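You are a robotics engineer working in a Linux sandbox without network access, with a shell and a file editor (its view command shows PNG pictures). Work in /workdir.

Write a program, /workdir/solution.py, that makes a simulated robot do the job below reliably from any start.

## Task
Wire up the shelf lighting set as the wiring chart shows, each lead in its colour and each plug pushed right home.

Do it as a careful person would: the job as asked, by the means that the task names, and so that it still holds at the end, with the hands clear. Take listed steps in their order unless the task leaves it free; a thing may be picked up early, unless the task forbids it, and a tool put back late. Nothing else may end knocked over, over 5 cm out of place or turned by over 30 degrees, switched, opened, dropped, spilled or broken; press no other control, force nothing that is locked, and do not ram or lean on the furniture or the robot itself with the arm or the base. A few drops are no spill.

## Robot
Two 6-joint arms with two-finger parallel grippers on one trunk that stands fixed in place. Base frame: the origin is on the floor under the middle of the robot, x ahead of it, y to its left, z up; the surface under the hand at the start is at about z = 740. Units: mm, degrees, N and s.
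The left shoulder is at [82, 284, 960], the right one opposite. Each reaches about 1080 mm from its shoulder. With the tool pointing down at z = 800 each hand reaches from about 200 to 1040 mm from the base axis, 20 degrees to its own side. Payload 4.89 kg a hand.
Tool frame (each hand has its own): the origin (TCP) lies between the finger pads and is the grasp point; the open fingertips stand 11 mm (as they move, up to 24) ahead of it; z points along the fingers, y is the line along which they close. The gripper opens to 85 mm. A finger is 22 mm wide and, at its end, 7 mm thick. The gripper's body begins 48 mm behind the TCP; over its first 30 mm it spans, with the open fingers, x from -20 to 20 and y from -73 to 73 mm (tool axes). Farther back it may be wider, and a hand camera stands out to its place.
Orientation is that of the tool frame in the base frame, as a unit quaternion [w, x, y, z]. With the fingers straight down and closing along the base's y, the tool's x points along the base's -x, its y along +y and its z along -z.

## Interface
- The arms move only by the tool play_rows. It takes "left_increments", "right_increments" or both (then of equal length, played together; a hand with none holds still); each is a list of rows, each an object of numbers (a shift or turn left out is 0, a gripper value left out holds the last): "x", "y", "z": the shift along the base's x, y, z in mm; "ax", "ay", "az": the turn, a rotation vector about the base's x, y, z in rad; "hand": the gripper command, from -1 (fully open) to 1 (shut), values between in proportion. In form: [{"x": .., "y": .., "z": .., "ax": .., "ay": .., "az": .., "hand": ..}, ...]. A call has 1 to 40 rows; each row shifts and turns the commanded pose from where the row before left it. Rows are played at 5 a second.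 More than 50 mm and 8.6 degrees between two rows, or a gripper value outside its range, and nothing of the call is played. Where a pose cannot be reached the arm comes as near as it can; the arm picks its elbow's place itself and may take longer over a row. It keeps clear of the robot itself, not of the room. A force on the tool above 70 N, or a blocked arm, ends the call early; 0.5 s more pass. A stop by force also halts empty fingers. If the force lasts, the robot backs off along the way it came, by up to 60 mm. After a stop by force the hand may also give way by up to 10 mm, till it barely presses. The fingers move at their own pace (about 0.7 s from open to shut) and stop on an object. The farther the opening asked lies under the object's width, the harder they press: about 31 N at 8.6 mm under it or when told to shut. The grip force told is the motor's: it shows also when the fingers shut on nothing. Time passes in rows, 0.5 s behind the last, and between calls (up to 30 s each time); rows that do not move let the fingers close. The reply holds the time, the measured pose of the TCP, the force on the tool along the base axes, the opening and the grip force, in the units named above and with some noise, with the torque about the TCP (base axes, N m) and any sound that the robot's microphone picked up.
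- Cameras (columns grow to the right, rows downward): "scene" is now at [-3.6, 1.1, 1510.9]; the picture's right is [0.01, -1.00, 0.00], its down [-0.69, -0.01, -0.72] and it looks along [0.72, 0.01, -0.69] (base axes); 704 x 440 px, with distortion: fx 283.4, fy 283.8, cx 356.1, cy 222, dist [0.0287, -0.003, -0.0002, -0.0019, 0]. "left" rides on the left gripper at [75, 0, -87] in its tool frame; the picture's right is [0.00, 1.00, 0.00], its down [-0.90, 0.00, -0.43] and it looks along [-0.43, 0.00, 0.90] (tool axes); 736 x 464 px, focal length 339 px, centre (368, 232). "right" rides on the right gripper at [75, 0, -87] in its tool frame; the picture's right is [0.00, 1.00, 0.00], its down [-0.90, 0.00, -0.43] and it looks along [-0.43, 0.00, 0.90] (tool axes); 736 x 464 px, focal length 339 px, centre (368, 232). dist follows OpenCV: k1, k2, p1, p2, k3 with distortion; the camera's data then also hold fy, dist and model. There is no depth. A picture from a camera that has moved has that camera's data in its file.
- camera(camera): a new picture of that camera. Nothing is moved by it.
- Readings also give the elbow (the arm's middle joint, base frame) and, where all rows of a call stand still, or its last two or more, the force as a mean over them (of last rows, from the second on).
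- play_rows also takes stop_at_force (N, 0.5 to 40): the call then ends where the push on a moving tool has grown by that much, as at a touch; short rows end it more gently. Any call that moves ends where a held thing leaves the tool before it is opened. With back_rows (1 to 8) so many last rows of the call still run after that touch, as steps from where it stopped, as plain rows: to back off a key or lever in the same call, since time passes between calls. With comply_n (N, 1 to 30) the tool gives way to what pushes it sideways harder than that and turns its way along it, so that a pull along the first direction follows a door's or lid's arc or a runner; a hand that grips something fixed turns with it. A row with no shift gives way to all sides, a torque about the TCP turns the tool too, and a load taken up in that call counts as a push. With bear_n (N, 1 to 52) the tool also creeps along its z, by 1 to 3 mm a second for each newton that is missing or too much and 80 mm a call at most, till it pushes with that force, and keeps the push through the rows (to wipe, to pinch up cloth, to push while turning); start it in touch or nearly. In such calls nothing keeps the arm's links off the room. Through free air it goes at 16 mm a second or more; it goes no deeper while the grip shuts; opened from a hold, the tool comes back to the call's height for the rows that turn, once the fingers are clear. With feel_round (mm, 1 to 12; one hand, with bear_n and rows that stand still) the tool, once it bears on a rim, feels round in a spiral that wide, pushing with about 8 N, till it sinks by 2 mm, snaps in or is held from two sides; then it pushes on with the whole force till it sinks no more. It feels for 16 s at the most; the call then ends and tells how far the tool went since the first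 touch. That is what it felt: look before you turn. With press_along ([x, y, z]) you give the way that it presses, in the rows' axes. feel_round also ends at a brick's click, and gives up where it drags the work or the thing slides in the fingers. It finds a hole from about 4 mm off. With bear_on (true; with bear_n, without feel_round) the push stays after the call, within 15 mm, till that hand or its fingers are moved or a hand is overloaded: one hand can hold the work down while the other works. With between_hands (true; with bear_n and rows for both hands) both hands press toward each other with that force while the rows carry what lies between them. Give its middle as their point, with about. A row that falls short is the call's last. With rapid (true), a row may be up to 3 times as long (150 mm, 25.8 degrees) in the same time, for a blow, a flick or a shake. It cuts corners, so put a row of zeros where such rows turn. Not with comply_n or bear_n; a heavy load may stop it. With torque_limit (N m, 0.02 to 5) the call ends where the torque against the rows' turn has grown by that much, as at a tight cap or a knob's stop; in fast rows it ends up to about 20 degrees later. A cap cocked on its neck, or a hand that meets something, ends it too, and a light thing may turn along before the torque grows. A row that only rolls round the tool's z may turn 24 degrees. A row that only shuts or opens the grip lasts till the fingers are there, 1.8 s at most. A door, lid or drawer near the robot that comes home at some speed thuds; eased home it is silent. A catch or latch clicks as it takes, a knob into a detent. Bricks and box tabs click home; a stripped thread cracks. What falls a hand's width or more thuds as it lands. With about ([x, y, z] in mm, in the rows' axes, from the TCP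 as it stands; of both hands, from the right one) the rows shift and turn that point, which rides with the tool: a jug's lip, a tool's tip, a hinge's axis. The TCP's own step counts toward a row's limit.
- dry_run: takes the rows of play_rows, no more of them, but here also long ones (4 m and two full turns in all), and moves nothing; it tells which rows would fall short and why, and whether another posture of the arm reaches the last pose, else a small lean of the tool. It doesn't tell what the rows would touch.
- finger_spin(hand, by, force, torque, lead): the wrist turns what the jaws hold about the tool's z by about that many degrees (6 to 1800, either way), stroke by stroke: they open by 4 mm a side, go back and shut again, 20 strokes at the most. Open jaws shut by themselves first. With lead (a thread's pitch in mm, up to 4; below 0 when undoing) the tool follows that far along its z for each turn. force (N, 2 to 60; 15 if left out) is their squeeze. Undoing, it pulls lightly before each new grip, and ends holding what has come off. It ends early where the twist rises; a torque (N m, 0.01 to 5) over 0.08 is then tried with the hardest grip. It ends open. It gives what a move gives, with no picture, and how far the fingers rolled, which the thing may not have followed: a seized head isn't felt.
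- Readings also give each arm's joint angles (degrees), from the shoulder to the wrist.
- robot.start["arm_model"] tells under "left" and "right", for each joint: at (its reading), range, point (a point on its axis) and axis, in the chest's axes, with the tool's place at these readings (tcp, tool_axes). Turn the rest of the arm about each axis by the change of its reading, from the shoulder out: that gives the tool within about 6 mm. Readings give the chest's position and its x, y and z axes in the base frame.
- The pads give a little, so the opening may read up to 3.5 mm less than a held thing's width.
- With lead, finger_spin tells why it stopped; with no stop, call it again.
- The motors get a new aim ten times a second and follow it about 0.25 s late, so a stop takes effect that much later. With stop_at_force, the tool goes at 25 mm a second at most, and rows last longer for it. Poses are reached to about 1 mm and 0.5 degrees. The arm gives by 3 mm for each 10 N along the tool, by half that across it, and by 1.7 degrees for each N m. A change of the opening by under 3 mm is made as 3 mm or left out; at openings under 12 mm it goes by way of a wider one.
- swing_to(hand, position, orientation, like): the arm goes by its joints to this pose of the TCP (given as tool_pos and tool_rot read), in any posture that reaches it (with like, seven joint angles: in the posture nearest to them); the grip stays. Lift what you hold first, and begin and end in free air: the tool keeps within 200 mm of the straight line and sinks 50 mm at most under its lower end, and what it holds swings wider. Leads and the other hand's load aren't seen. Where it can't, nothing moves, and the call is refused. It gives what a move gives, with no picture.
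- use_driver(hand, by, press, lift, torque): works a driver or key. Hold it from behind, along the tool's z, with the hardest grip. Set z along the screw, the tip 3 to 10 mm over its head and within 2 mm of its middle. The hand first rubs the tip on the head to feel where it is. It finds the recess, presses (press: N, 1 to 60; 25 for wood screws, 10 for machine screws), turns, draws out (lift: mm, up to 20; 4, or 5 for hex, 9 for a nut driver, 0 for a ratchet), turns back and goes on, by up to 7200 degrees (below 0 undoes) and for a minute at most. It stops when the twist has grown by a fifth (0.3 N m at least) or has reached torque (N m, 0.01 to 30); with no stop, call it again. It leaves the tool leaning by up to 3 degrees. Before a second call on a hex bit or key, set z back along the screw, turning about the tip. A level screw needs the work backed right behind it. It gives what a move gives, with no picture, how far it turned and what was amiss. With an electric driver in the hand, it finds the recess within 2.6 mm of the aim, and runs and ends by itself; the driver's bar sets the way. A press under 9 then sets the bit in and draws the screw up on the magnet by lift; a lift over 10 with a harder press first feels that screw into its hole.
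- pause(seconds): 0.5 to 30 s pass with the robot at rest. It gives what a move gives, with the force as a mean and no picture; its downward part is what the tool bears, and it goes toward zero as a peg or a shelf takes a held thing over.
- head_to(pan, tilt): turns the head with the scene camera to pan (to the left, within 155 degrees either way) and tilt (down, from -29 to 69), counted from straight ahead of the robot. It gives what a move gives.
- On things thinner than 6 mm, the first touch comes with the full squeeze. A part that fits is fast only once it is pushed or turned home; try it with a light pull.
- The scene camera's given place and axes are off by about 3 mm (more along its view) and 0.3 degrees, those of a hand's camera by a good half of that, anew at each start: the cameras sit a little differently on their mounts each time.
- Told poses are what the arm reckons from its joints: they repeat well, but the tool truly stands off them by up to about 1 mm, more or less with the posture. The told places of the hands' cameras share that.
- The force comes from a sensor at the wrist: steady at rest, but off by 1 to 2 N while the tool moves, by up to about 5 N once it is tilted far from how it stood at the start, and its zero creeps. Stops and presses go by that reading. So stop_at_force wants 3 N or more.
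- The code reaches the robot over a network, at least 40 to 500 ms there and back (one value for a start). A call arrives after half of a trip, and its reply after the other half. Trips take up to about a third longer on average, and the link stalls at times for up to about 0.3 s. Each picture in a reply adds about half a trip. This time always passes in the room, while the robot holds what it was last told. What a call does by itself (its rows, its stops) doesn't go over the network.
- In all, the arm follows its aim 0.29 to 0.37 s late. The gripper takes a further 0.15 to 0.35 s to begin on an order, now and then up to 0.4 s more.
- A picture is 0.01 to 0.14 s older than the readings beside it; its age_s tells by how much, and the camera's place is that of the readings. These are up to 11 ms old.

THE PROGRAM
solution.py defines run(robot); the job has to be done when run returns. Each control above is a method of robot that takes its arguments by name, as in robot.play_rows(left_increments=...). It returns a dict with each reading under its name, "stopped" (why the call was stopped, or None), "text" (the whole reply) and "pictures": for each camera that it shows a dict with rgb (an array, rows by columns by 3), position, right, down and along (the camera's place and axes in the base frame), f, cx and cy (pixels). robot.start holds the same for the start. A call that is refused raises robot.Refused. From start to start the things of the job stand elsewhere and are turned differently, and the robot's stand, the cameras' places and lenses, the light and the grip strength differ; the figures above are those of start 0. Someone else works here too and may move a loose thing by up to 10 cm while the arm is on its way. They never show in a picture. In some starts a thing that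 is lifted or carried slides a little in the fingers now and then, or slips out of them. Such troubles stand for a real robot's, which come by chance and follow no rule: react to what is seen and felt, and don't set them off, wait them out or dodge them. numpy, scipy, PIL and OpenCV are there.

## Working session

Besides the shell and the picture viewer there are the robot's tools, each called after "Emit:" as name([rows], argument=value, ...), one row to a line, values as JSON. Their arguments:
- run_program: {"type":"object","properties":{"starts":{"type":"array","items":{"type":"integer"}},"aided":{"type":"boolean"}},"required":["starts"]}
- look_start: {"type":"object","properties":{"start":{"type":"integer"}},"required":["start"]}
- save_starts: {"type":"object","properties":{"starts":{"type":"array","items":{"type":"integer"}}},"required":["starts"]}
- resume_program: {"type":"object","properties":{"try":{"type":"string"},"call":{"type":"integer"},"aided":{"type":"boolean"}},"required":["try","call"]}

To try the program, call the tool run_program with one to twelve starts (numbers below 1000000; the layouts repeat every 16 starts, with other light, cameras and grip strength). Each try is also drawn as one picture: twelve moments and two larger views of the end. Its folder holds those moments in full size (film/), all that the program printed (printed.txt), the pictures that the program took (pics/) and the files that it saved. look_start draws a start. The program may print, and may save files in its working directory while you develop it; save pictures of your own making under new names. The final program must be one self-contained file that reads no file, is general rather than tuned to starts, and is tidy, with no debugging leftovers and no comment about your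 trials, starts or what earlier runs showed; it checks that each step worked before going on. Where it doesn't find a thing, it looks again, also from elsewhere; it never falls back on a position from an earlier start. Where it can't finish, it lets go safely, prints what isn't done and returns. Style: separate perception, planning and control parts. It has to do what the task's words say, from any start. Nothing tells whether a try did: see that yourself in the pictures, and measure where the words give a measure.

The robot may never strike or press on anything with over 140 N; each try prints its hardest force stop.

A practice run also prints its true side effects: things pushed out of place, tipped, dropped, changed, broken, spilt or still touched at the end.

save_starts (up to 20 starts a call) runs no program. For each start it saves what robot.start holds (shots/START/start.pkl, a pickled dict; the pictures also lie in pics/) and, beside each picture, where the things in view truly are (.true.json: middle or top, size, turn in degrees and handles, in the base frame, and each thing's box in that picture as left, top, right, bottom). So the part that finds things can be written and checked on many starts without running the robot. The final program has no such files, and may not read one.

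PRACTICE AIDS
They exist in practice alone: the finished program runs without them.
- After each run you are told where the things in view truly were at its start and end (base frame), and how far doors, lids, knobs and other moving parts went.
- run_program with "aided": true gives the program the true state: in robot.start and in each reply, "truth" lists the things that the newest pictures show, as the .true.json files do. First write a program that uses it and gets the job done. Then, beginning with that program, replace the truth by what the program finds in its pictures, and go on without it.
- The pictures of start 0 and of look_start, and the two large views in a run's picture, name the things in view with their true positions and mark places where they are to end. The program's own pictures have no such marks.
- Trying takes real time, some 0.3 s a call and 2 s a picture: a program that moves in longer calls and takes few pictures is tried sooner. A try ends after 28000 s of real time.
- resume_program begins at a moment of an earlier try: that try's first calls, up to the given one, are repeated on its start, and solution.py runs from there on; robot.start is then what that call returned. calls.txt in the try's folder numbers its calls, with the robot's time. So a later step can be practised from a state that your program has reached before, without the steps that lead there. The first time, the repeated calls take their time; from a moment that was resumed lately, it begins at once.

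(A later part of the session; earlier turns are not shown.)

```bash
cd /workdir/dev; ls; ls src; wc -l src/*; diff -r src src_v5
```

```text
__pycache__
base.py
build.sh
checker.py
cv.py
data.py
dbg.py
e.py
e1.py
e2.py
e3.py
e4.py
e5.py
e6.py
e7.py
e8.py
ed.py
fv.py
hv.py
kin.py
lg.sh
m1.py
m2.py
rel_v1.py
rel_v2.py
release.py
rep.sh
rp.py
sheet.py
sol.py
src
src_v1
src_v2
src_v3
src_v4
src_v5
src_v6
src_v7_top_first
sv.py
t1.py
t10.py
t11.py
t12.py
t13.py
t14.py
t15.py
t16.py
t17.py
t18.py
t19.py
t2.py
t20.py
t21.py
t22.py
t23.py
t24.py
t3.py
t30.py
t31.py
t32.py
t33.py
t34.py
t35.py
t36.py
t37.py
t38.py
t39.py
t4.py
t40.py
t41.py
t42.py
t43.py
t44.py
t45.py
t46.py
t5.py
t6.py
t7.py
t8.py
t9.py
unused.py
viz.py
00_head.py
10_geometry.py
20_setup_vision.py
30_lead_vision.py
40_planning.py
50_rig.py
60_skills.py
70_job.py
    45 src/00_head.py
   170 src/10_geometry.py
   274 src/20_setup_vision.py
   663 src/30_lead_vision.py
   422 src/40_planning.py
   165 src/50_rig.py
   268 src/60_skills.py
   250 src/70_job.py
  2257 total
diff -r src/40_planning.py src_v5/40_planning.py
202,207d201
< def hemmed_in(arms, plug, bench):
<     """Whether a plug lies so near the boxes that the fingers have little or no room beside it."""
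<     gap = bench.row.gap(plug.centre)
<     return gap < 52 or gap < 85 and not any(servings(arms, plug, None, bench))
< 
< 
diff -r src/60_skills.py src_v5/60_skills.py
240c240
<         stroke = 14.0 if pose.tilt >= 0 else max(60 - self.row.gap(plug.centre), 14.0)
---
>         stroke = 14.0 if pose.tilt >= 0 else 60 - self.row.gap(plug.centre)
diff -r src/70_job.py src_v5/70_job.py
151c151
<         if np.isinf(task.plug.doubt) or not hemmed_in(self.rig.arms, task.plug, self.bench):
---
>         if np.isinf(task.plug.doubt) or self.bench.row.gap(task.plug.centre) > 52:
```

```bash
cd /workdir/dev; cat src/00_head.py src/10_geometry.py src/40_planning.py
```

```text
"""Wires up the shelf lighting set as its wiring chart shows.

Parts: geometry, perception (pictures -> sockets, chart, plugs, leads), planning (what to do
next, with which hand and grip), control (guarded motions and skills) and the job itself.
Lengths are in mm and angles in degrees, in the base frame, unless a name says otherwise.
"""
import itertools
import math
from dataclasses import dataclass, replace

import cv2
import numpy as np
from scipy import ndimage
from scipy.optimize import linear_sum_assignment
from scipy.spatial.transform import Rotation

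cv2.setNumThreads(1)

HANDS = ("left", "right")
COLOURS = ("red", "yellow", "blue", "white")
LETTERS = "ABCD"
UP = np.array([0.0, 0.0, 1.0])

# The robot
BENCH_Z = 740.0
CAMERA_MOUNT = np.array([75.0, 0.0, -87.0])
FULL_OPENING = 85.0
PAD_HALF_WIDTH = 11.0
TIP_OPEN = 11.0                 # fingertips ahead of the TCP, jaws wide open
TIP_SHUT = 24.0                 # the same with the jaws nearly shut
WIDEST_HEADING = 160.0

# The lighting set
COLOURED_WIRING = {"red": ("POWER", "DRIVER"), "yellow": ("SENSE", "SENSOR"), "blue": ("DIM", "DIMMER")}
BODY_LENGTH = 27.0
BODY_WIDTH = 13.0
BODY_DIAGONAL = 18.2
BOOT_LENGTH = 10.0
PIN_LENGTH = {"red": 9.0, "yellow": 14.0, "blue": 14.0, "white": 9.0}
PIN_RADIUS = {"red": 2.75, "yellow": 1.75, "blue": 1.75, "white": 2.75}
CORD_LENGTH = 477.0
CORD_RADIUS = 2.0
RING_RADIUS = 7.5
SOCKET_HEIGHT = 23.8
BOX_HEIGHT = 62.0


# ======================================================================================
# Geometry
# ======================================================================================

def direction(heading):
    """Level unit vector at this angle from the base's x."""
    angle = math.radians(heading)
    return np.array([math.cos(angle), math.sin(angle), 0.0])


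def heading_of(vector):
    return math.degrees(math.atan2(vector[1], vector[0]))


def wrap(angle):
    return (angle + 180.0) % 360.0 - 180.0


def frame(heading, pitch=0.0, roll=0.0):
    """Axes (forward, left, up) of something turned to a heading, nose raised by pitch."""
    return Rotation.from_euler("ZYX", [heading, -pitch, roll], degrees=True).as_matrix()


def tool_axes(heading, tilt):
    """Tool pointing down and leaning forward by tilt, camera behind, jaws closing sideways."""
    return frame(heading, tilt) @ np.diag([-1.0, 1.0, -1.0])


def grid(xs, ys):
    return np.stack(np.meshgrid(xs, ys, indexing="ij"), -1)


def sample(image, uv, outside=0):
    """Bilinear samples of an image at (column, row) positions of any shape."""
    flat = np.asarray(uv, np.float32).reshape(-1, 2)
    count = len(flat)
    padded = np.zeros(((count // 1024 + 1) * 1024, 2), np.float32)
    padded[:count] = flat
    values = cv2.remap(image, padded.reshape(-1, 1024, 2), None, cv2.INTER_LINEAR,
                       borderValue=(outside,) * 4)
    return values.reshape(len(padded), -1)[:count].reshape(np.shape(uv)[:-1] + image.shape[2:])


@dataclass
class Pose:
    """A TCP position with the tool's heading and forward tilt."""
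    point: np.ndarray
    heading: float
    tilt: float

    @property
    def axes(self):
        return tool_axes(self.heading, self.tilt)

    def shifted(self, shift):
        return Pose(self.point + shift, self.heading, self.tilt)

    def at_height(self, z):
        return Pose(np.array([self.point[0], self.point[1], z]), self.heading, self.tilt)

    def towards(self, other, share):
        return Pose(self.point + share * (other.point - self.point),
                    self.heading + share * (other.heading - self.heading), self.tilt + share * (other.tilt - self.tilt))

    @staticmethod
    def for_camera(place, heading, tilt):
        return Pose(np.asarray(place, float) - tool_axes(heading, tilt) @ CAMERA_MOUNT, heading, tilt)


class View:
    """A hand camera's picture with its pinhole model and the tool pose it was taken from."""

    def __init__(self, picture, tool_point, tool_rotation, opening, mount, mount_axes):
        self.rgb = np.ascontiguousarray(picture["rgb"])
        self.focal = float(picture["f"])
        self.centre = np.array([picture["cx"], picture["cy"]], float) - 0.5
        if picture.get("dist") is not None:
            lens = np.array([[self.focal, 0, self.centre[0]],
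                             [0, picture.get("fy", self.focal), self.centre[1]], [0, 0, 1]])
            square = lens.copy()
            square[1, 1] = self.focal
            self.rgb = cv2.undistort(self.rgb, lens, np.array(picture["dist"], float), None, square)
        self.tool_point, self.tool_rotation, self.opening = tool_point, tool_rotation, opening
        self.axes = tool_rotation @ mount_axes
        self.place = self.from_tool(mount)

    def depth(self, points):
        return (points - self.place) @ self.axes[:, 2]

    def project(self, points):
        local = (points - self.place) @ self.axes
        return self.centre + self.focal * local[..., :2] / np.maximum(local[..., 2:], 1.0)

    def rays(self, uv):
        flat = (np.asarray(uv, float) - self.centre) / self.focal
        return flat @ self.axes[:, :2].T + self.axes[:, 2]

    def on_plane(self, uv, point, normal):
        rays = self.rays(uv)
        return self.place + rays * (((point - self.place) @ normal) / (rays @ normal))[..., None]

    def from_tool(self, points):
        return self.tool_point + points @ self.tool_rotation.T

    def to_tool(self, points):
        return (points - self.tool_point) @ self.tool_rotation

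    def gripper_mask(self):
        """True where the hand's own fingers and links fill the picture."""
        mask = np.zeros(self.rgb.shape[:2], np.uint8)
        half = self.opening / 2
        tip = TIP_OPEN + (TIP_SHUT - TIP_OPEN) * math.sqrt(max(0.0, 1 - (half / 42.5) ** 2))
        for side in (-1, 1):
            parts = ([(x, y, z) for x in (-12, 12) for y in (half - 1, half + 15)
                      for z in (tip + 1.5, tip - 40)],
                     [(x, y, z) for x in (-20, 20) for y, z in
                      ((half - 1, tip - 38), (half + 32, tip - 30), (75, -55), (10, -55))])
            for corners in parts:
                uv = self.project(self.from_tool(np.array(corners, float) * [1, side, 1]))
                cv2.fillConvexPoly(mask, cv2.convexHull(uv.round().astype(np.int32)), 1)
        mask[-25:] = 1
        return mask > 0


class Kinematics:
    """One arm's chain, for telling beforehand whether poses are in reach."""
    JOINTS = [0, 1, 3, 4, 5, 6]
    LIMIT_MARGIN = 4.0
    LEAST_ELBOW_BEND = 22.0

    def __init__(self, start, hand):
        model = start["arm_model"][hand]
        chest = np.array(start["chest axes"], float).T
        origin = np.array(start["chest position"], float)
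        self.rest = np.radians(np.array(model["at"], float)[self.JOINTS])
        limits = np.array(model["range"], float)[self.JOINTS] + [self.LIMIT_MARGIN, -self.LIMIT_MARGIN]
        limits[2, 0] = self.LEAST_ELBOW_BEND
        self.limits = np.radians(limits)
        self.points = np.array(model["point"], float)[self.JOINTS] @ chest.T + origin
        axes = np.array(model["axis"], float)[self.JOINTS] @ chest.T
        self.axes = axes / np.linalg.norm(axes, axis=1, keepdims=True)
        self.tcp = chest @ np.array(model["tcp"], float) + origin
        self.tool = chest @ np.array(model["tool_axes"], float).T

    def forward(self, angles):
        rotation, shift, points, axes = np.eye(3), np.zeros(3), [], []
        for point, axis, turn in zip(self.points, self.axes, angles - self.rest):
            points.append(rotation @ point + shift)
            axes.append(rotation @ axis)
            step = cv2.Rodrigues(axis * turn)[0]
            shift = shift + rotation @ (point - step @ point)
            rotation = rotation @ step
        return rotation @ self.tcp + shift, rotation @ self.tool, np.array(points), np.array(axes)

    def reaches(self, pose):
        """Whether the arm gets there in its usual posture, well within its joints' ranges."""
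        angles, goal = self.rest.copy(), pose.axes
        angles[5] += math.radians(pose.heading) * self.axes[5, 2]
        for _ in range(25):
            tcp, rotation, points, axes = self.forward(angles)
            error = np.r_[pose.point - tcp, 300 * cv2.Rodrigues(goal @ rotation.T)[0].ravel()]
            if np.linalg.norm(error) < 1.0:
                return bool(np.all((angles >= self.limits[:, 0]) & (angles <= self.limits[:, 1])))
            jacobian = np.vstack([np.cross(axes, tcp - points).T, 300 * axes.T])
            step = np.linalg.solve(jacobian.T @ jacobian + 25 * np.eye(6), jacobian.T @ error)
            angles = angles + step * min(1.0, 0.4 / np.abs(step).max())
            angles[2] = max(angles[2], 0.15)
        return False


# ======================================================================================
# Planning: which sockets belong together, where to look from and how to grip
# ======================================================================================

def name_sockets(row):
    """Names the row's sockets as the chart does, and tells whether they make up the whole set."""
    def sockets(colour, on_controller):
        return [s for s in row.sockets if s.colour == colour and s.on_controller == on_controller]

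    letters = read_letters([light.glyph for light in sockets("white", False)]) or []
    groups = [(sockets("white", False), [f"LIGHT {letter}" for letter in letters]),
              (sockets("white", True), [f"channel {k + 1}" for k in range(len(LETTERS))])]
    for colour, (inner, outer) in COLOURED_WIRING.items():
        groups += [(sockets(colour, True), [inner]), (sockets(colour, False), [outer])]
    for group, names in groups:
        for socket, name in zip(group, names):
            socket.name = name
    return all(names and len(group) == len(names) for group, names in groups)


def wiring(row, chart):
    """The pairs of sockets to be joined, each with the controller's first."""
    named = {socket.name: socket for socket in row.sockets}
    names = [(f"channel {k + 1}", f"LIGHT {letter}") for k, letter in enumerate(chart)] + list(COLOURED_WIRING.values())
    return [(named[inner], named[outer]) for inner, outer in names]


def side_of(hand):
    return 1 if hand == "left" else -1


def other_hand(hand):
    return HANDS[hand == "left"]


def hands_for(point):
    """Both hands, the nearer first."""
    return HANDS if point[1] > 0 else HANDS[::-1]


def parking(hand):
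    return Pose(np.array([540.0, 580.0 * side_of(hand), BENCH_Z + 280]), 0.0, 0.0)


def socket_search_poses(shift):
    """Pairs of poses from which the hands' cameras look ahead along the bench, stretch by stretch."""
    return [{hand: Pose(np.array([840.0, first - 160 * k, BENCH_Z + 144]) + shift, 0, 45)
             for hand, first in zip(HANDS, (600, -40))} for k in range(4)]


def chart_poses(row):
    """Poses from which a hand's camera may see the chart behind the boxes, the likeliest first."""
    offsets = ((-135, -20, 211), (-135, -100, 200), (-165, 60, 230),
               (-135, -220, 211), (-135, 180, 211), (-230, -40, 250))
    return [Pose.for_camera(row.middle + offset, 0, 56.6) for offset in offsets]


def survey_poses(row, aside):
    """Pairs of poses from which the hands' cameras look down on the whole bench, strip by strip."""
    def pose(hand, strip):
        place = row.middle + [-115, aside + side_of(hand) * (70 + 145 * strip), 0]
        return Pose.for_camera([*place[:2], BENCH_Z + 280], 90 * side_of(hand), -12)

    return [{"left": pose("left", 3 - k), "right": pose("right", k)} for k in range(4)]


def close_up_plan(arms, first_hand, plug, bench):
    """A hand and poses from which its camera sees a plug from both sides and from behind, or None."""
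    def first_in_reach(hand, heading, choices):
        for offsets in choices:
            places = plug.centre + np.array(offsets) @ frame(heading).T[:2]
            poses = [Pose.for_camera([*place[:2], bench.z + 190], heading, 0) for place in places]
            if all(min(bench.row.gap(place), bench.row.gap(pose.point)) > -20 and arms[hand].reaches(pose)
                   for place, pose in zip(places, poses)):
                return poses
        return None

    pairs = [[(back, left), (back, right)]
             for back in (-15, -50) for left, right in ((80, -80), (20, -130), (130, -20))]
    for turn, hand in itertools.product((0, 30, -30, 60, -60, 90, -90), (first_hand, other_hand(first_hand))):
        heading = wrap(plug.heading + turn)
        sides = abs(heading) <= WIDEST_HEADING and first_in_reach(hand, heading, pairs)
        behind = sides and first_in_reach(hand, heading, [[(back, 0)] for back in (-140, -100, -75)])
        if behind:
            return hand, sides + behind
    return None


def finger_thickness(height):
    """How far a finger and its links stand out from its pad's face, at a height over its tip."""
    return np.interp(height, (3, 8, 33, 44, 70), (7.5, 13.5, 17, 33, 45))


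def clears_boxes(pose, opening, bench):
    """Whether the fingers, their links and the camera keep off the boxes."""
    corners = [(x * (PAD_HALF_WIDTH if height < 44 else 20), y * (opening / 2 + finger_thickness(height)),
                TIP_SHUT - height)
               for height in (0, 8, 20, 33, 44, 52, 60, 70) for x in (-1, 1) for y in (-1, 1)]
    corners += list(CAMERA_MOUNT + 20 * np.array(list(itertools.product((-1, 1), repeat=3))))
    points = pose.point + np.array(corners) @ pose.axes.T
    return bool(np.all((bench.row.gap(points) > 1.5) | (points[:, 2] > bench.z + BOX_HEIGHT)))


def clears_seated(pose, opening, seated):
    """Whether the fingers keep off the plugs that are already in."""
    distances, radii = np.array([(-21, 5.5), (-16, 5.5), (-7, 8.5), (0, 8.5), (7, 8.5)]).T
    for plug in seated:
        x, y, z = ((plug.along(distances[:, None]) - pose.point) @ pose.axes).T
        half_span = opening / 2 + finger_thickness(TIP_SHUT - z + radii)
        if np.any((np.abs(x) < PAD_HALF_WIDTH + radii) & (np.abs(y) < half_span + radii)):
            return False
    return True


def in_the_way(pose, opening, points):
    """How many of these points the pads would pinch against the plug, and how much of them the
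    fingertips would have to press down."""
    local = (points - pose.point) @ pose.axes
    height, aside = TIP_SHUT - local[:, 2], np.abs(local[:, 1])
    alongside = (np.abs(local[:, 0]) < PAD_HALF_WIDTH) & (aside > BODY_WIDTH / 2)
    pinched = alongside & (aside < opening / 2 + 0.7) & (height > -0.5)
    pressed = alongside & ~pinched & (aside < opening / 2 + finger_thickness(height) + 1)
    return int(pinched.sum()), float(np.clip(height[pressed] + 2.5, 0, 8).sum() / 8)


def tips_pose(place, heading, tilt, lowest):
    """The pose with the fingertips' front corners over a place and their lowest at a height."""
    sine, cosine = math.sin(math.radians(tilt)), math.cos(math.radians(tilt))
    point = place - (TIP_SHUT * sine + PAD_HALF_WIDTH * cosine) * direction(heading)
< truncated lines 347-377 >
...  pose: Pose
    opening: float
    back_out: float
    cost: float


def plug_grasp(plug, hand, tilt, things, seated, bench, daring):
    """The best grip across a plug's body that takes nothing else along, or None. The more daring,
    the more cord may lie in the fingers' way."""
    local = (things - plug.centre) @ frame(plug.heading)
    over_pin = (local[:, 0] > 4) & (local[:, 0] < BODY_LENGTH / 2 + PIN_LENGTH[plug.colour]) & (np.abs(local[:, 1]) < 5)
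    back_out = 30.0 * (np.sum(over_pin & (local[:, 2] > np.where(local[:, 0] > 10, 2, 9))) > 3)
    grasps = []
    for setback, play, deep in itertools.product((5.5, 3.0, 9.0, 13.0), (9.0, 3.5), (True, False)):
        lowest = max(plug.centre[2] - BODY_WIDTH / 2, bench.z) + (2.0 if deep else 4.8)
        pose = tips_pose(plug.along(BODY_LENGTH / 2 - setback), plug.heading, tilt + plug.pitch, lowest)
        opening = plug.width + play
        pinched, pressed = in_the_way(pose, opening, things)
        if (pinched <= 25 * (1 + daring) and pressed <= 110 * (1 + daring) and clears_boxes(pose, opening, bench)
                and clears_seated(pose, opening, seated)):
            cost = (pinched + pressed * (1 if deep else 0.3) + 0.7 * abs(setback - 5.5) + 2 * (not deep)
                    + 1.5 * (play < 6) + 0.5 * (tilt - 13))
            grasps.append(Grasp(hand, pose, opening, back_out, cost))
    return min(grasps, key=lambda grasp: grasp.cost, default=None)


def servings(arms, plug, socket, bench):
    """Yields each (hand, tilt) with which a plug can be picked up and, given a socket, pushed home."""
    if abs(plug.heading) > WIDEST_HEADING:
        return
    middle = plug.centre if socket is None else (plug.centre + socket.point) / 2
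    for tilt, hand in itertools.product((13, 19, 25, 30), hands_for(middle)):
        pose = tips_pose(plug.along(8), plug.heading, tilt, bench.z + 3)
        poses = [pose, pose.shifted(60 * UP)]
        if socket is not None:
            poses.append(Hold.of(plug, pose).at_socket(socket.point, bench.row, PIN_LENGTH[plug.colour] + 6))
        if clears_boxes(pose, BODY_WIDTH + 4, bench) and all(map(arms[hand].reaches, poses)):
            yield hand, tilt


def hemmed_in(arms, plug, bench):
    """Whether a plug lies so near the boxes that the fingers have little or no room beside it."""
    gap = bench.row.gap(plug.centre)
    return gap < 52 or gap < 85 and not any(servings(arms, plug, None, bench))


def rake_plan(arms, plug, seated, bench):
    """The hand and the pose whose fingertips touch the top of a plug that lies too near the boxes, or None."""
    for tilt, hand in itertools.product((-6, -3, 0, 3), hands_for(plug.centre)):
        lean = (BOX_HEIGHT - BODY_WIDTH) * math.tan(math.radians(max(-tilt, 0)))
        room = bench.row.gap(plug.centre) - 1.5 - lean
        pose = tips_pose(plug.centre + min(room, 17) * bench.row.inward, bench.row.heading, tilt, bench.z + BODY_WIDTH)
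        if room > (BODY_WIDTH / 2 if tilt < 0 else 0) and clears_seated(pose, 8, seated) and arms[hand].reaches(pose):
            return hand, pose
    return None


def pressing_plan(arms, plug):
    """The hand and the pose to grip a plug that stands in its socket, even if partly out; or None."""
    for tilt, hand in itertools.product((13, 22, 30), hands_for(plug.centre)):
        pose = tips_pose(plug.along(BODY_LENGTH / 2 - 11), plug.heading, tilt, plug.centre[2] - 4)
        if arms[hand].reaches(pose.shifted(15 * direction(plug.heading))):
            return hand, pose
    return None


def crowding(bench_map, others, centres, headings, length=24, width=14):
    """The share of the room round plugs lying so that other things take up."""
    pattern = grid(np.linspace(-length, length, 17), np.linspace(-width, width, 13)).reshape(-1, 2)
    turn = np.radians(np.asarray(headings, float))[..., None]
    offsets = np.stack([np.cos(turn) * pattern[:, 0] - np.sin(turn) * pattern[:, 1],
                        np.sin(turn) * pattern[:, 0] + np.cos(turn) * pattern[:, 1]], -1)
    return bench_map.at(others, np.asarray(centres)[..., None, :2] + offsets, 1).mean(-1)


def good_place(points, bench):
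    """Whether a plug may be left there: clear of the boxes, of what is plugged in and of the edges."""
    return (bench.row.gap(points) > 75) & (bench.margin(points) > 40)


def resting_place(arms, hand, bench_map, task, near):
    """Where a hand may lay a plug down, close to a point, so that it can go to its socket from there.
    A plug in doubt is rather laid far out, which straightens its cord and shows where that leads."""
    bench = bench_map.bench
    heading, anchors, slack, room = float(np.clip(task.plug.heading, -80, 80)), [task.far_end], 110, (30, 22)
    if task.suspects:
        side = 1 if task.plug.centre[1] > task.far_end.centre[1] else -1
        near = np.array([bench.row.middle[0] - 150, task.plug.centre[1] + 250 * side, bench.z])
        anchors = [end for end in task.suspects if within_one_lead(end, task.plug)]
        heading, slack, room = 80.0 * side, 35, (48, 36)
    cells = grid(np.arange(-120, 121, 12.0), np.arange(-300, 301, 12.0)).reshape(-1, 2) + near[:2]
    cells = np.c_[cells, np.full(len(cells), bench.z + BODY_WIDTH / 2)]
    cells = cells[good_place(cells, bench) & (np.abs(cells[:, 1] - bench.row.middle[1]) < 530)]
    for anchor in anchors:
        if anchor.socket is not None:
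            cells = cells[np.linalg.norm(cells - anchor.tail, axis=1) < CORD_LENGTH - slack]
    costs = (600 * crowding(bench_map, bench_map.others(task.lead), cells, heading, *room)
             + 0.15 * np.linalg.norm(cells - near, axis=1))
    for cell in cells[np.argsort(costs)[:150]]:
        plug = Plug(task.plug.colour, cell, heading)
        if (all(arms[hand].reaches(tips_pose(cell, heading, tilt, bench.z)) for tilt in (13, 30))
                and any(servings(arms, plug, task.socket, bench))):
            return plug
    return None


def drawings_out(bench_map, task, seated):
    """Places to take a lead's first plug to before it goes in, so that the trailing one comes out from
    under the other leads and won't have to be led back round their cords. Each is given as (cost,
    plug there), the best first; the plug is None for going straight to the socket."""
    bench, trailing = bench_map.bench, task.far_end
    if trailing.socket is not None:
        return [(0.0, None)]
    side = 1 if task.plug.centre[1] > trailing.centre[1] else -1
    start, goal = side * trailing.centre[1], side * task.far_socket.point[1]
    cords = [side * plug.centre[1] for plug in seated if side * plug.centre[1] > start - 20]
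    path, others = task.lead.path_from(trailing), bench_map.others(task.lead)
    x = float(np.clip(trailing.centre[0], bench.row.middle[0] - 200, bench.row.middle[0] - 130))
    options = []
    for k, y in enumerate(max(start, side * task.socket.point[1] - CORD_LENGTH + 5) + np.arange(0, 500, 10.0)):
        pulled = y - start
        along = path[np.abs(path[:, 1] - side * y).argmin(), 0] if pulled > 20 else trailing.centre[0]
        landing = np.array([x + (along - x) * math.exp(-pulled / CORD_LENGTH), side * y, bench.z])
        place = np.array([x, side * (y + CORD_LENGTH + 35), bench.z])
        crowd = crowding(bench_map, others, landing, 90 if pulled else trailing.heading, 22, 11 + pulled / 25)
        led_back = any(y - 35 < cord < goal for cord in cords)
        cost = 900 * crowd + 0.6 * max(55 - bench.row.gap(landing), 0) + 120 * led_back
        cost += 20 + 0.08 * pulled + 40 * any(y - 35 < cord for cord in cords) if pulled else 100 * (crowd > 0.035)
        if not k or bench.margin(place) > 0:
            options.append((float(cost), Plug(task.plug.colour, place, 90.0 * side) if k else None))
    return sorted(options, key=lambda option: option[0])


@dataclass
class Pick:
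    """A grasp; whether its hand takes the plug to its socket, and where it first draws the lead out to."""
    grasp: Grasp
    direct: bool
    via: Plug = None


def pick_plan(arms, bench_map, task, plug, things, seated, daring):
    """The best way to pick up a task's plug, now that it has been seen from close by; or None."""
    bench = bench_map.bench
    direct = [] if task.suspects else list(servings(arms, plug, task.socket, bench))
    drawings = drawings_out(bench_map, task, seated) if direct else [(0.0, None)]
    plans = []
    for hand, tilt in direct or servings(arms, plug, None, bench):
        grasp = plug_grasp(plug, hand, tilt, things, seated, bench, daring)
        if grasp is not None:
            hold = Hold.of(plug, grasp.pose)
            cost, via = next((cost, via) for cost, via in drawings
                             if via is None or arms[hand].reaches(hold.pose_for(via.centre + 60 * UP, via.heading)))
            plans.append((grasp.cost + 0.4 * cost, Pick(grasp, bool(direct), via)))
    return min(plans, key=lambda plan: plan[0], default=(0, None))[1]


@dataclass
class Tow:
    """Pulling a plug to a free place by its cord: the cord's point, the grip there and the last pose."""
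    hand: str
    place: np.ndarray
    pose: Pose
    last: Pose


TOW_OPENING = 15.0


def tow_plan(arms, bench_map, task, seated, shunned, daring):
    """The best way to pull a plug into the open, gripping the cord away from shunned places; or None.
    The more daring, the more crowded the cord may lie and the more cords like it it may have met."""
    bench, others, own = bench_map.bench, bench_map.others(task.lead), bench_map.cover[task.lead.colour]
    path = task.lead.path_from(task.plug)
    path = np.c_[ndimage.uniform_filter1d(path, 3, axis=0, mode="nearest"), np.full(len(path), bench.z + CORD_RADIUS)]
    found = np.isfinite(task.plug.doubt)
    alike = crowding(bench_map, others * own * (task.lead.colour == "white"), path, 0, 9, 9)
    mix_ups = np.cumsum(alike) if found else np.cumsum(alike[::-1])[::-1]
    options = []
    for k in range(3 if found else 12, len(path) - 14):
        place, away = path[k], heading_of(path[k + 2] - path[k - 2])
        length = k * Trace.STEP + BODY_LENGTH / 2 + BOOT_LENGTH
        bend = abs(wrap(heading_of(path[k + 2] - path[k]) - heading_of(path[k] - path[k - 2])))
        beside = crowding(bench_map, others, place, away, 14, 15)
        if (beside > 0.06 * (1 + daring) or mix_ups[k] > 1.5 * (1 + daring) or bend > 25 or bench.margin(place) < 8
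                or any(np.linalg.norm(place - other) < 25 for other in shunned)
                or bench_map.at(own, path[k - 2:k + 3]).mean() < 0.4):
            continue
        turns, further = np.moveaxis(grid(np.arange(-90, 91, 15.0), np.arange(0, 161, 20.0)).reshape(-1, 2), -1, 0)
        ways = np.array([direction(away + turn) for turn in turns])
        landings, ends = place + further[:, None] * ways, place + (further + length)[:, None] * ways
        fine = good_place(landings, bench) & (bench.row.gap(ends) > 75) & (bench.margin(ends) > 5)
        if task.far_end.socket is not None:
            fine &= np.linalg.norm(ends - task.far_end.tail, axis=1) < CORD_LENGTH - k * Trace.STEP - 30
        costs = (500 * beside + 40 * mix_ups[k] + 0.15 * length + 0.1 * further + 0.1 * np.abs(turns)
                 + 300 * crowding(bench_map, others, landings, away + turns)
                 + np.maximum(np.abs(wrap(away + turns + 180)) - 115, 0))
        options += [(costs[j], place, away, turns[j], landings[j], ends[j]) for j in np.flatnonzero(fine)]
    for _, place, away, turn, landing, end in sorted(options, key=lambda option: option[0])[:150]:
        heading = min((wrap(away), wrap(away + 180)), key=abs)
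        if not any(servings(arms, Plug(task.plug.colour, landing + 4.5 * UP, wrap(away + turn + 180)), None, bench)):
            continue
        for tilt, hand in itertools.product((0, 10), hands_for(place)):
            pose = tips_pose(place + PAD_HALF_WIDTH * direction(heading), heading, tilt, bench.z + 0.5)
            last = Pose(pose.point + end - place, float(np.clip(heading + turn, -150, 150)), tilt)
            if (clears_boxes(pose, TOW_OPENING, bench) and clears_seated(pose, TOW_OPENING, seated)
                    and arms[hand].reaches(pose) and arms[hand].reaches(last)):
                return Tow(hand, place, pose, last)
    return None


@dataclass
class Task:
    """A loose plug and its socket, with the lead's other end and that one's socket. While the plug
    may be mixed up with another lead's, suspects are the seated plugs that it may belong to."""
    lead: Lead
    plug: Plug
    socket: Socket
    far_end: Plug
    far_socket: Socket
    suspects: list
    rank: float


def suspects_for(lead, leads):
    """The seated ends of all leads that may be mixed up with this one."""
    alike = [other for other in leads if other.colour == lead.colour and not other.sure]
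    if lead.sure or len(alike) < 2:
        return []
    return [end for other in alike for end in other.ends if end.socket is not None]


def open_tasks(bench_map, leads, pairs, seated, guessing):
    """What may be done next, ranked: a begun lead is finished first; the rest go from right to left
    along the controller, so that no lead has to be led back round a finished one. While a begun
    lead's other end is in doubt, others of its colour wait; unless guessing, that is cleared up first."""
    taken, row, tasks = [plug.socket for plug in seated], bench_map.bench.row, []
    in_doubt = {lead.colour for lead in leads if lead.ends[0].socket is not None and not lead.sure}
    for lead in leads:
        ends, suspects = lead.both_ends(), [] if guessing else suspects_for(lead, leads)
        fixed = next((end for end in ends if end.socket is not None), None)
        if fixed is None:
            ends = sorted(ends, key=lambda end: end.centre[1])
            free = [pair for pair in pairs if pair[0].colour == lead.colour and not set(pair) & set(taken)]
            pair = min(free, key=lambda pair: pair[0].point[1])
            sockets = sorted(pair, key=lambda socket: socket.point[1])
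            rank = pair[0].point[1] - row.middle[1] + 100 * (lead.colour != "white") + 1500 * (lead.colour in in_doubt)
            rank = -700.0 if suspects else rank
        else:
            pair = next(pair for pair in pairs if fixed.socket in pair)
            sockets = [fixed.socket if end is fixed else pair[pair[0] is fixed.socket] for end in ends]
            rank = -800.0
        others = bench_map.others(lead)
        for own, far in ((0, 1), (1, 0)):
            plug = ends[own]
            if plug.socket is None:
                cost = (40 * sockets[own].on_controller + 0.1 * row.gap(plug.centre) + 3 * min(plug.doubt, 20)
                        + 250 * crowding(bench_map, others, plug.centre, plug.heading, 20, 11)
                        + 4 * max(12 - lead.sureness, 0))
                tasks.append(Task(lead, plug, sockets[own], ends[far], sockets[far], suspects, rank + float(cost)))
    return tasks
```

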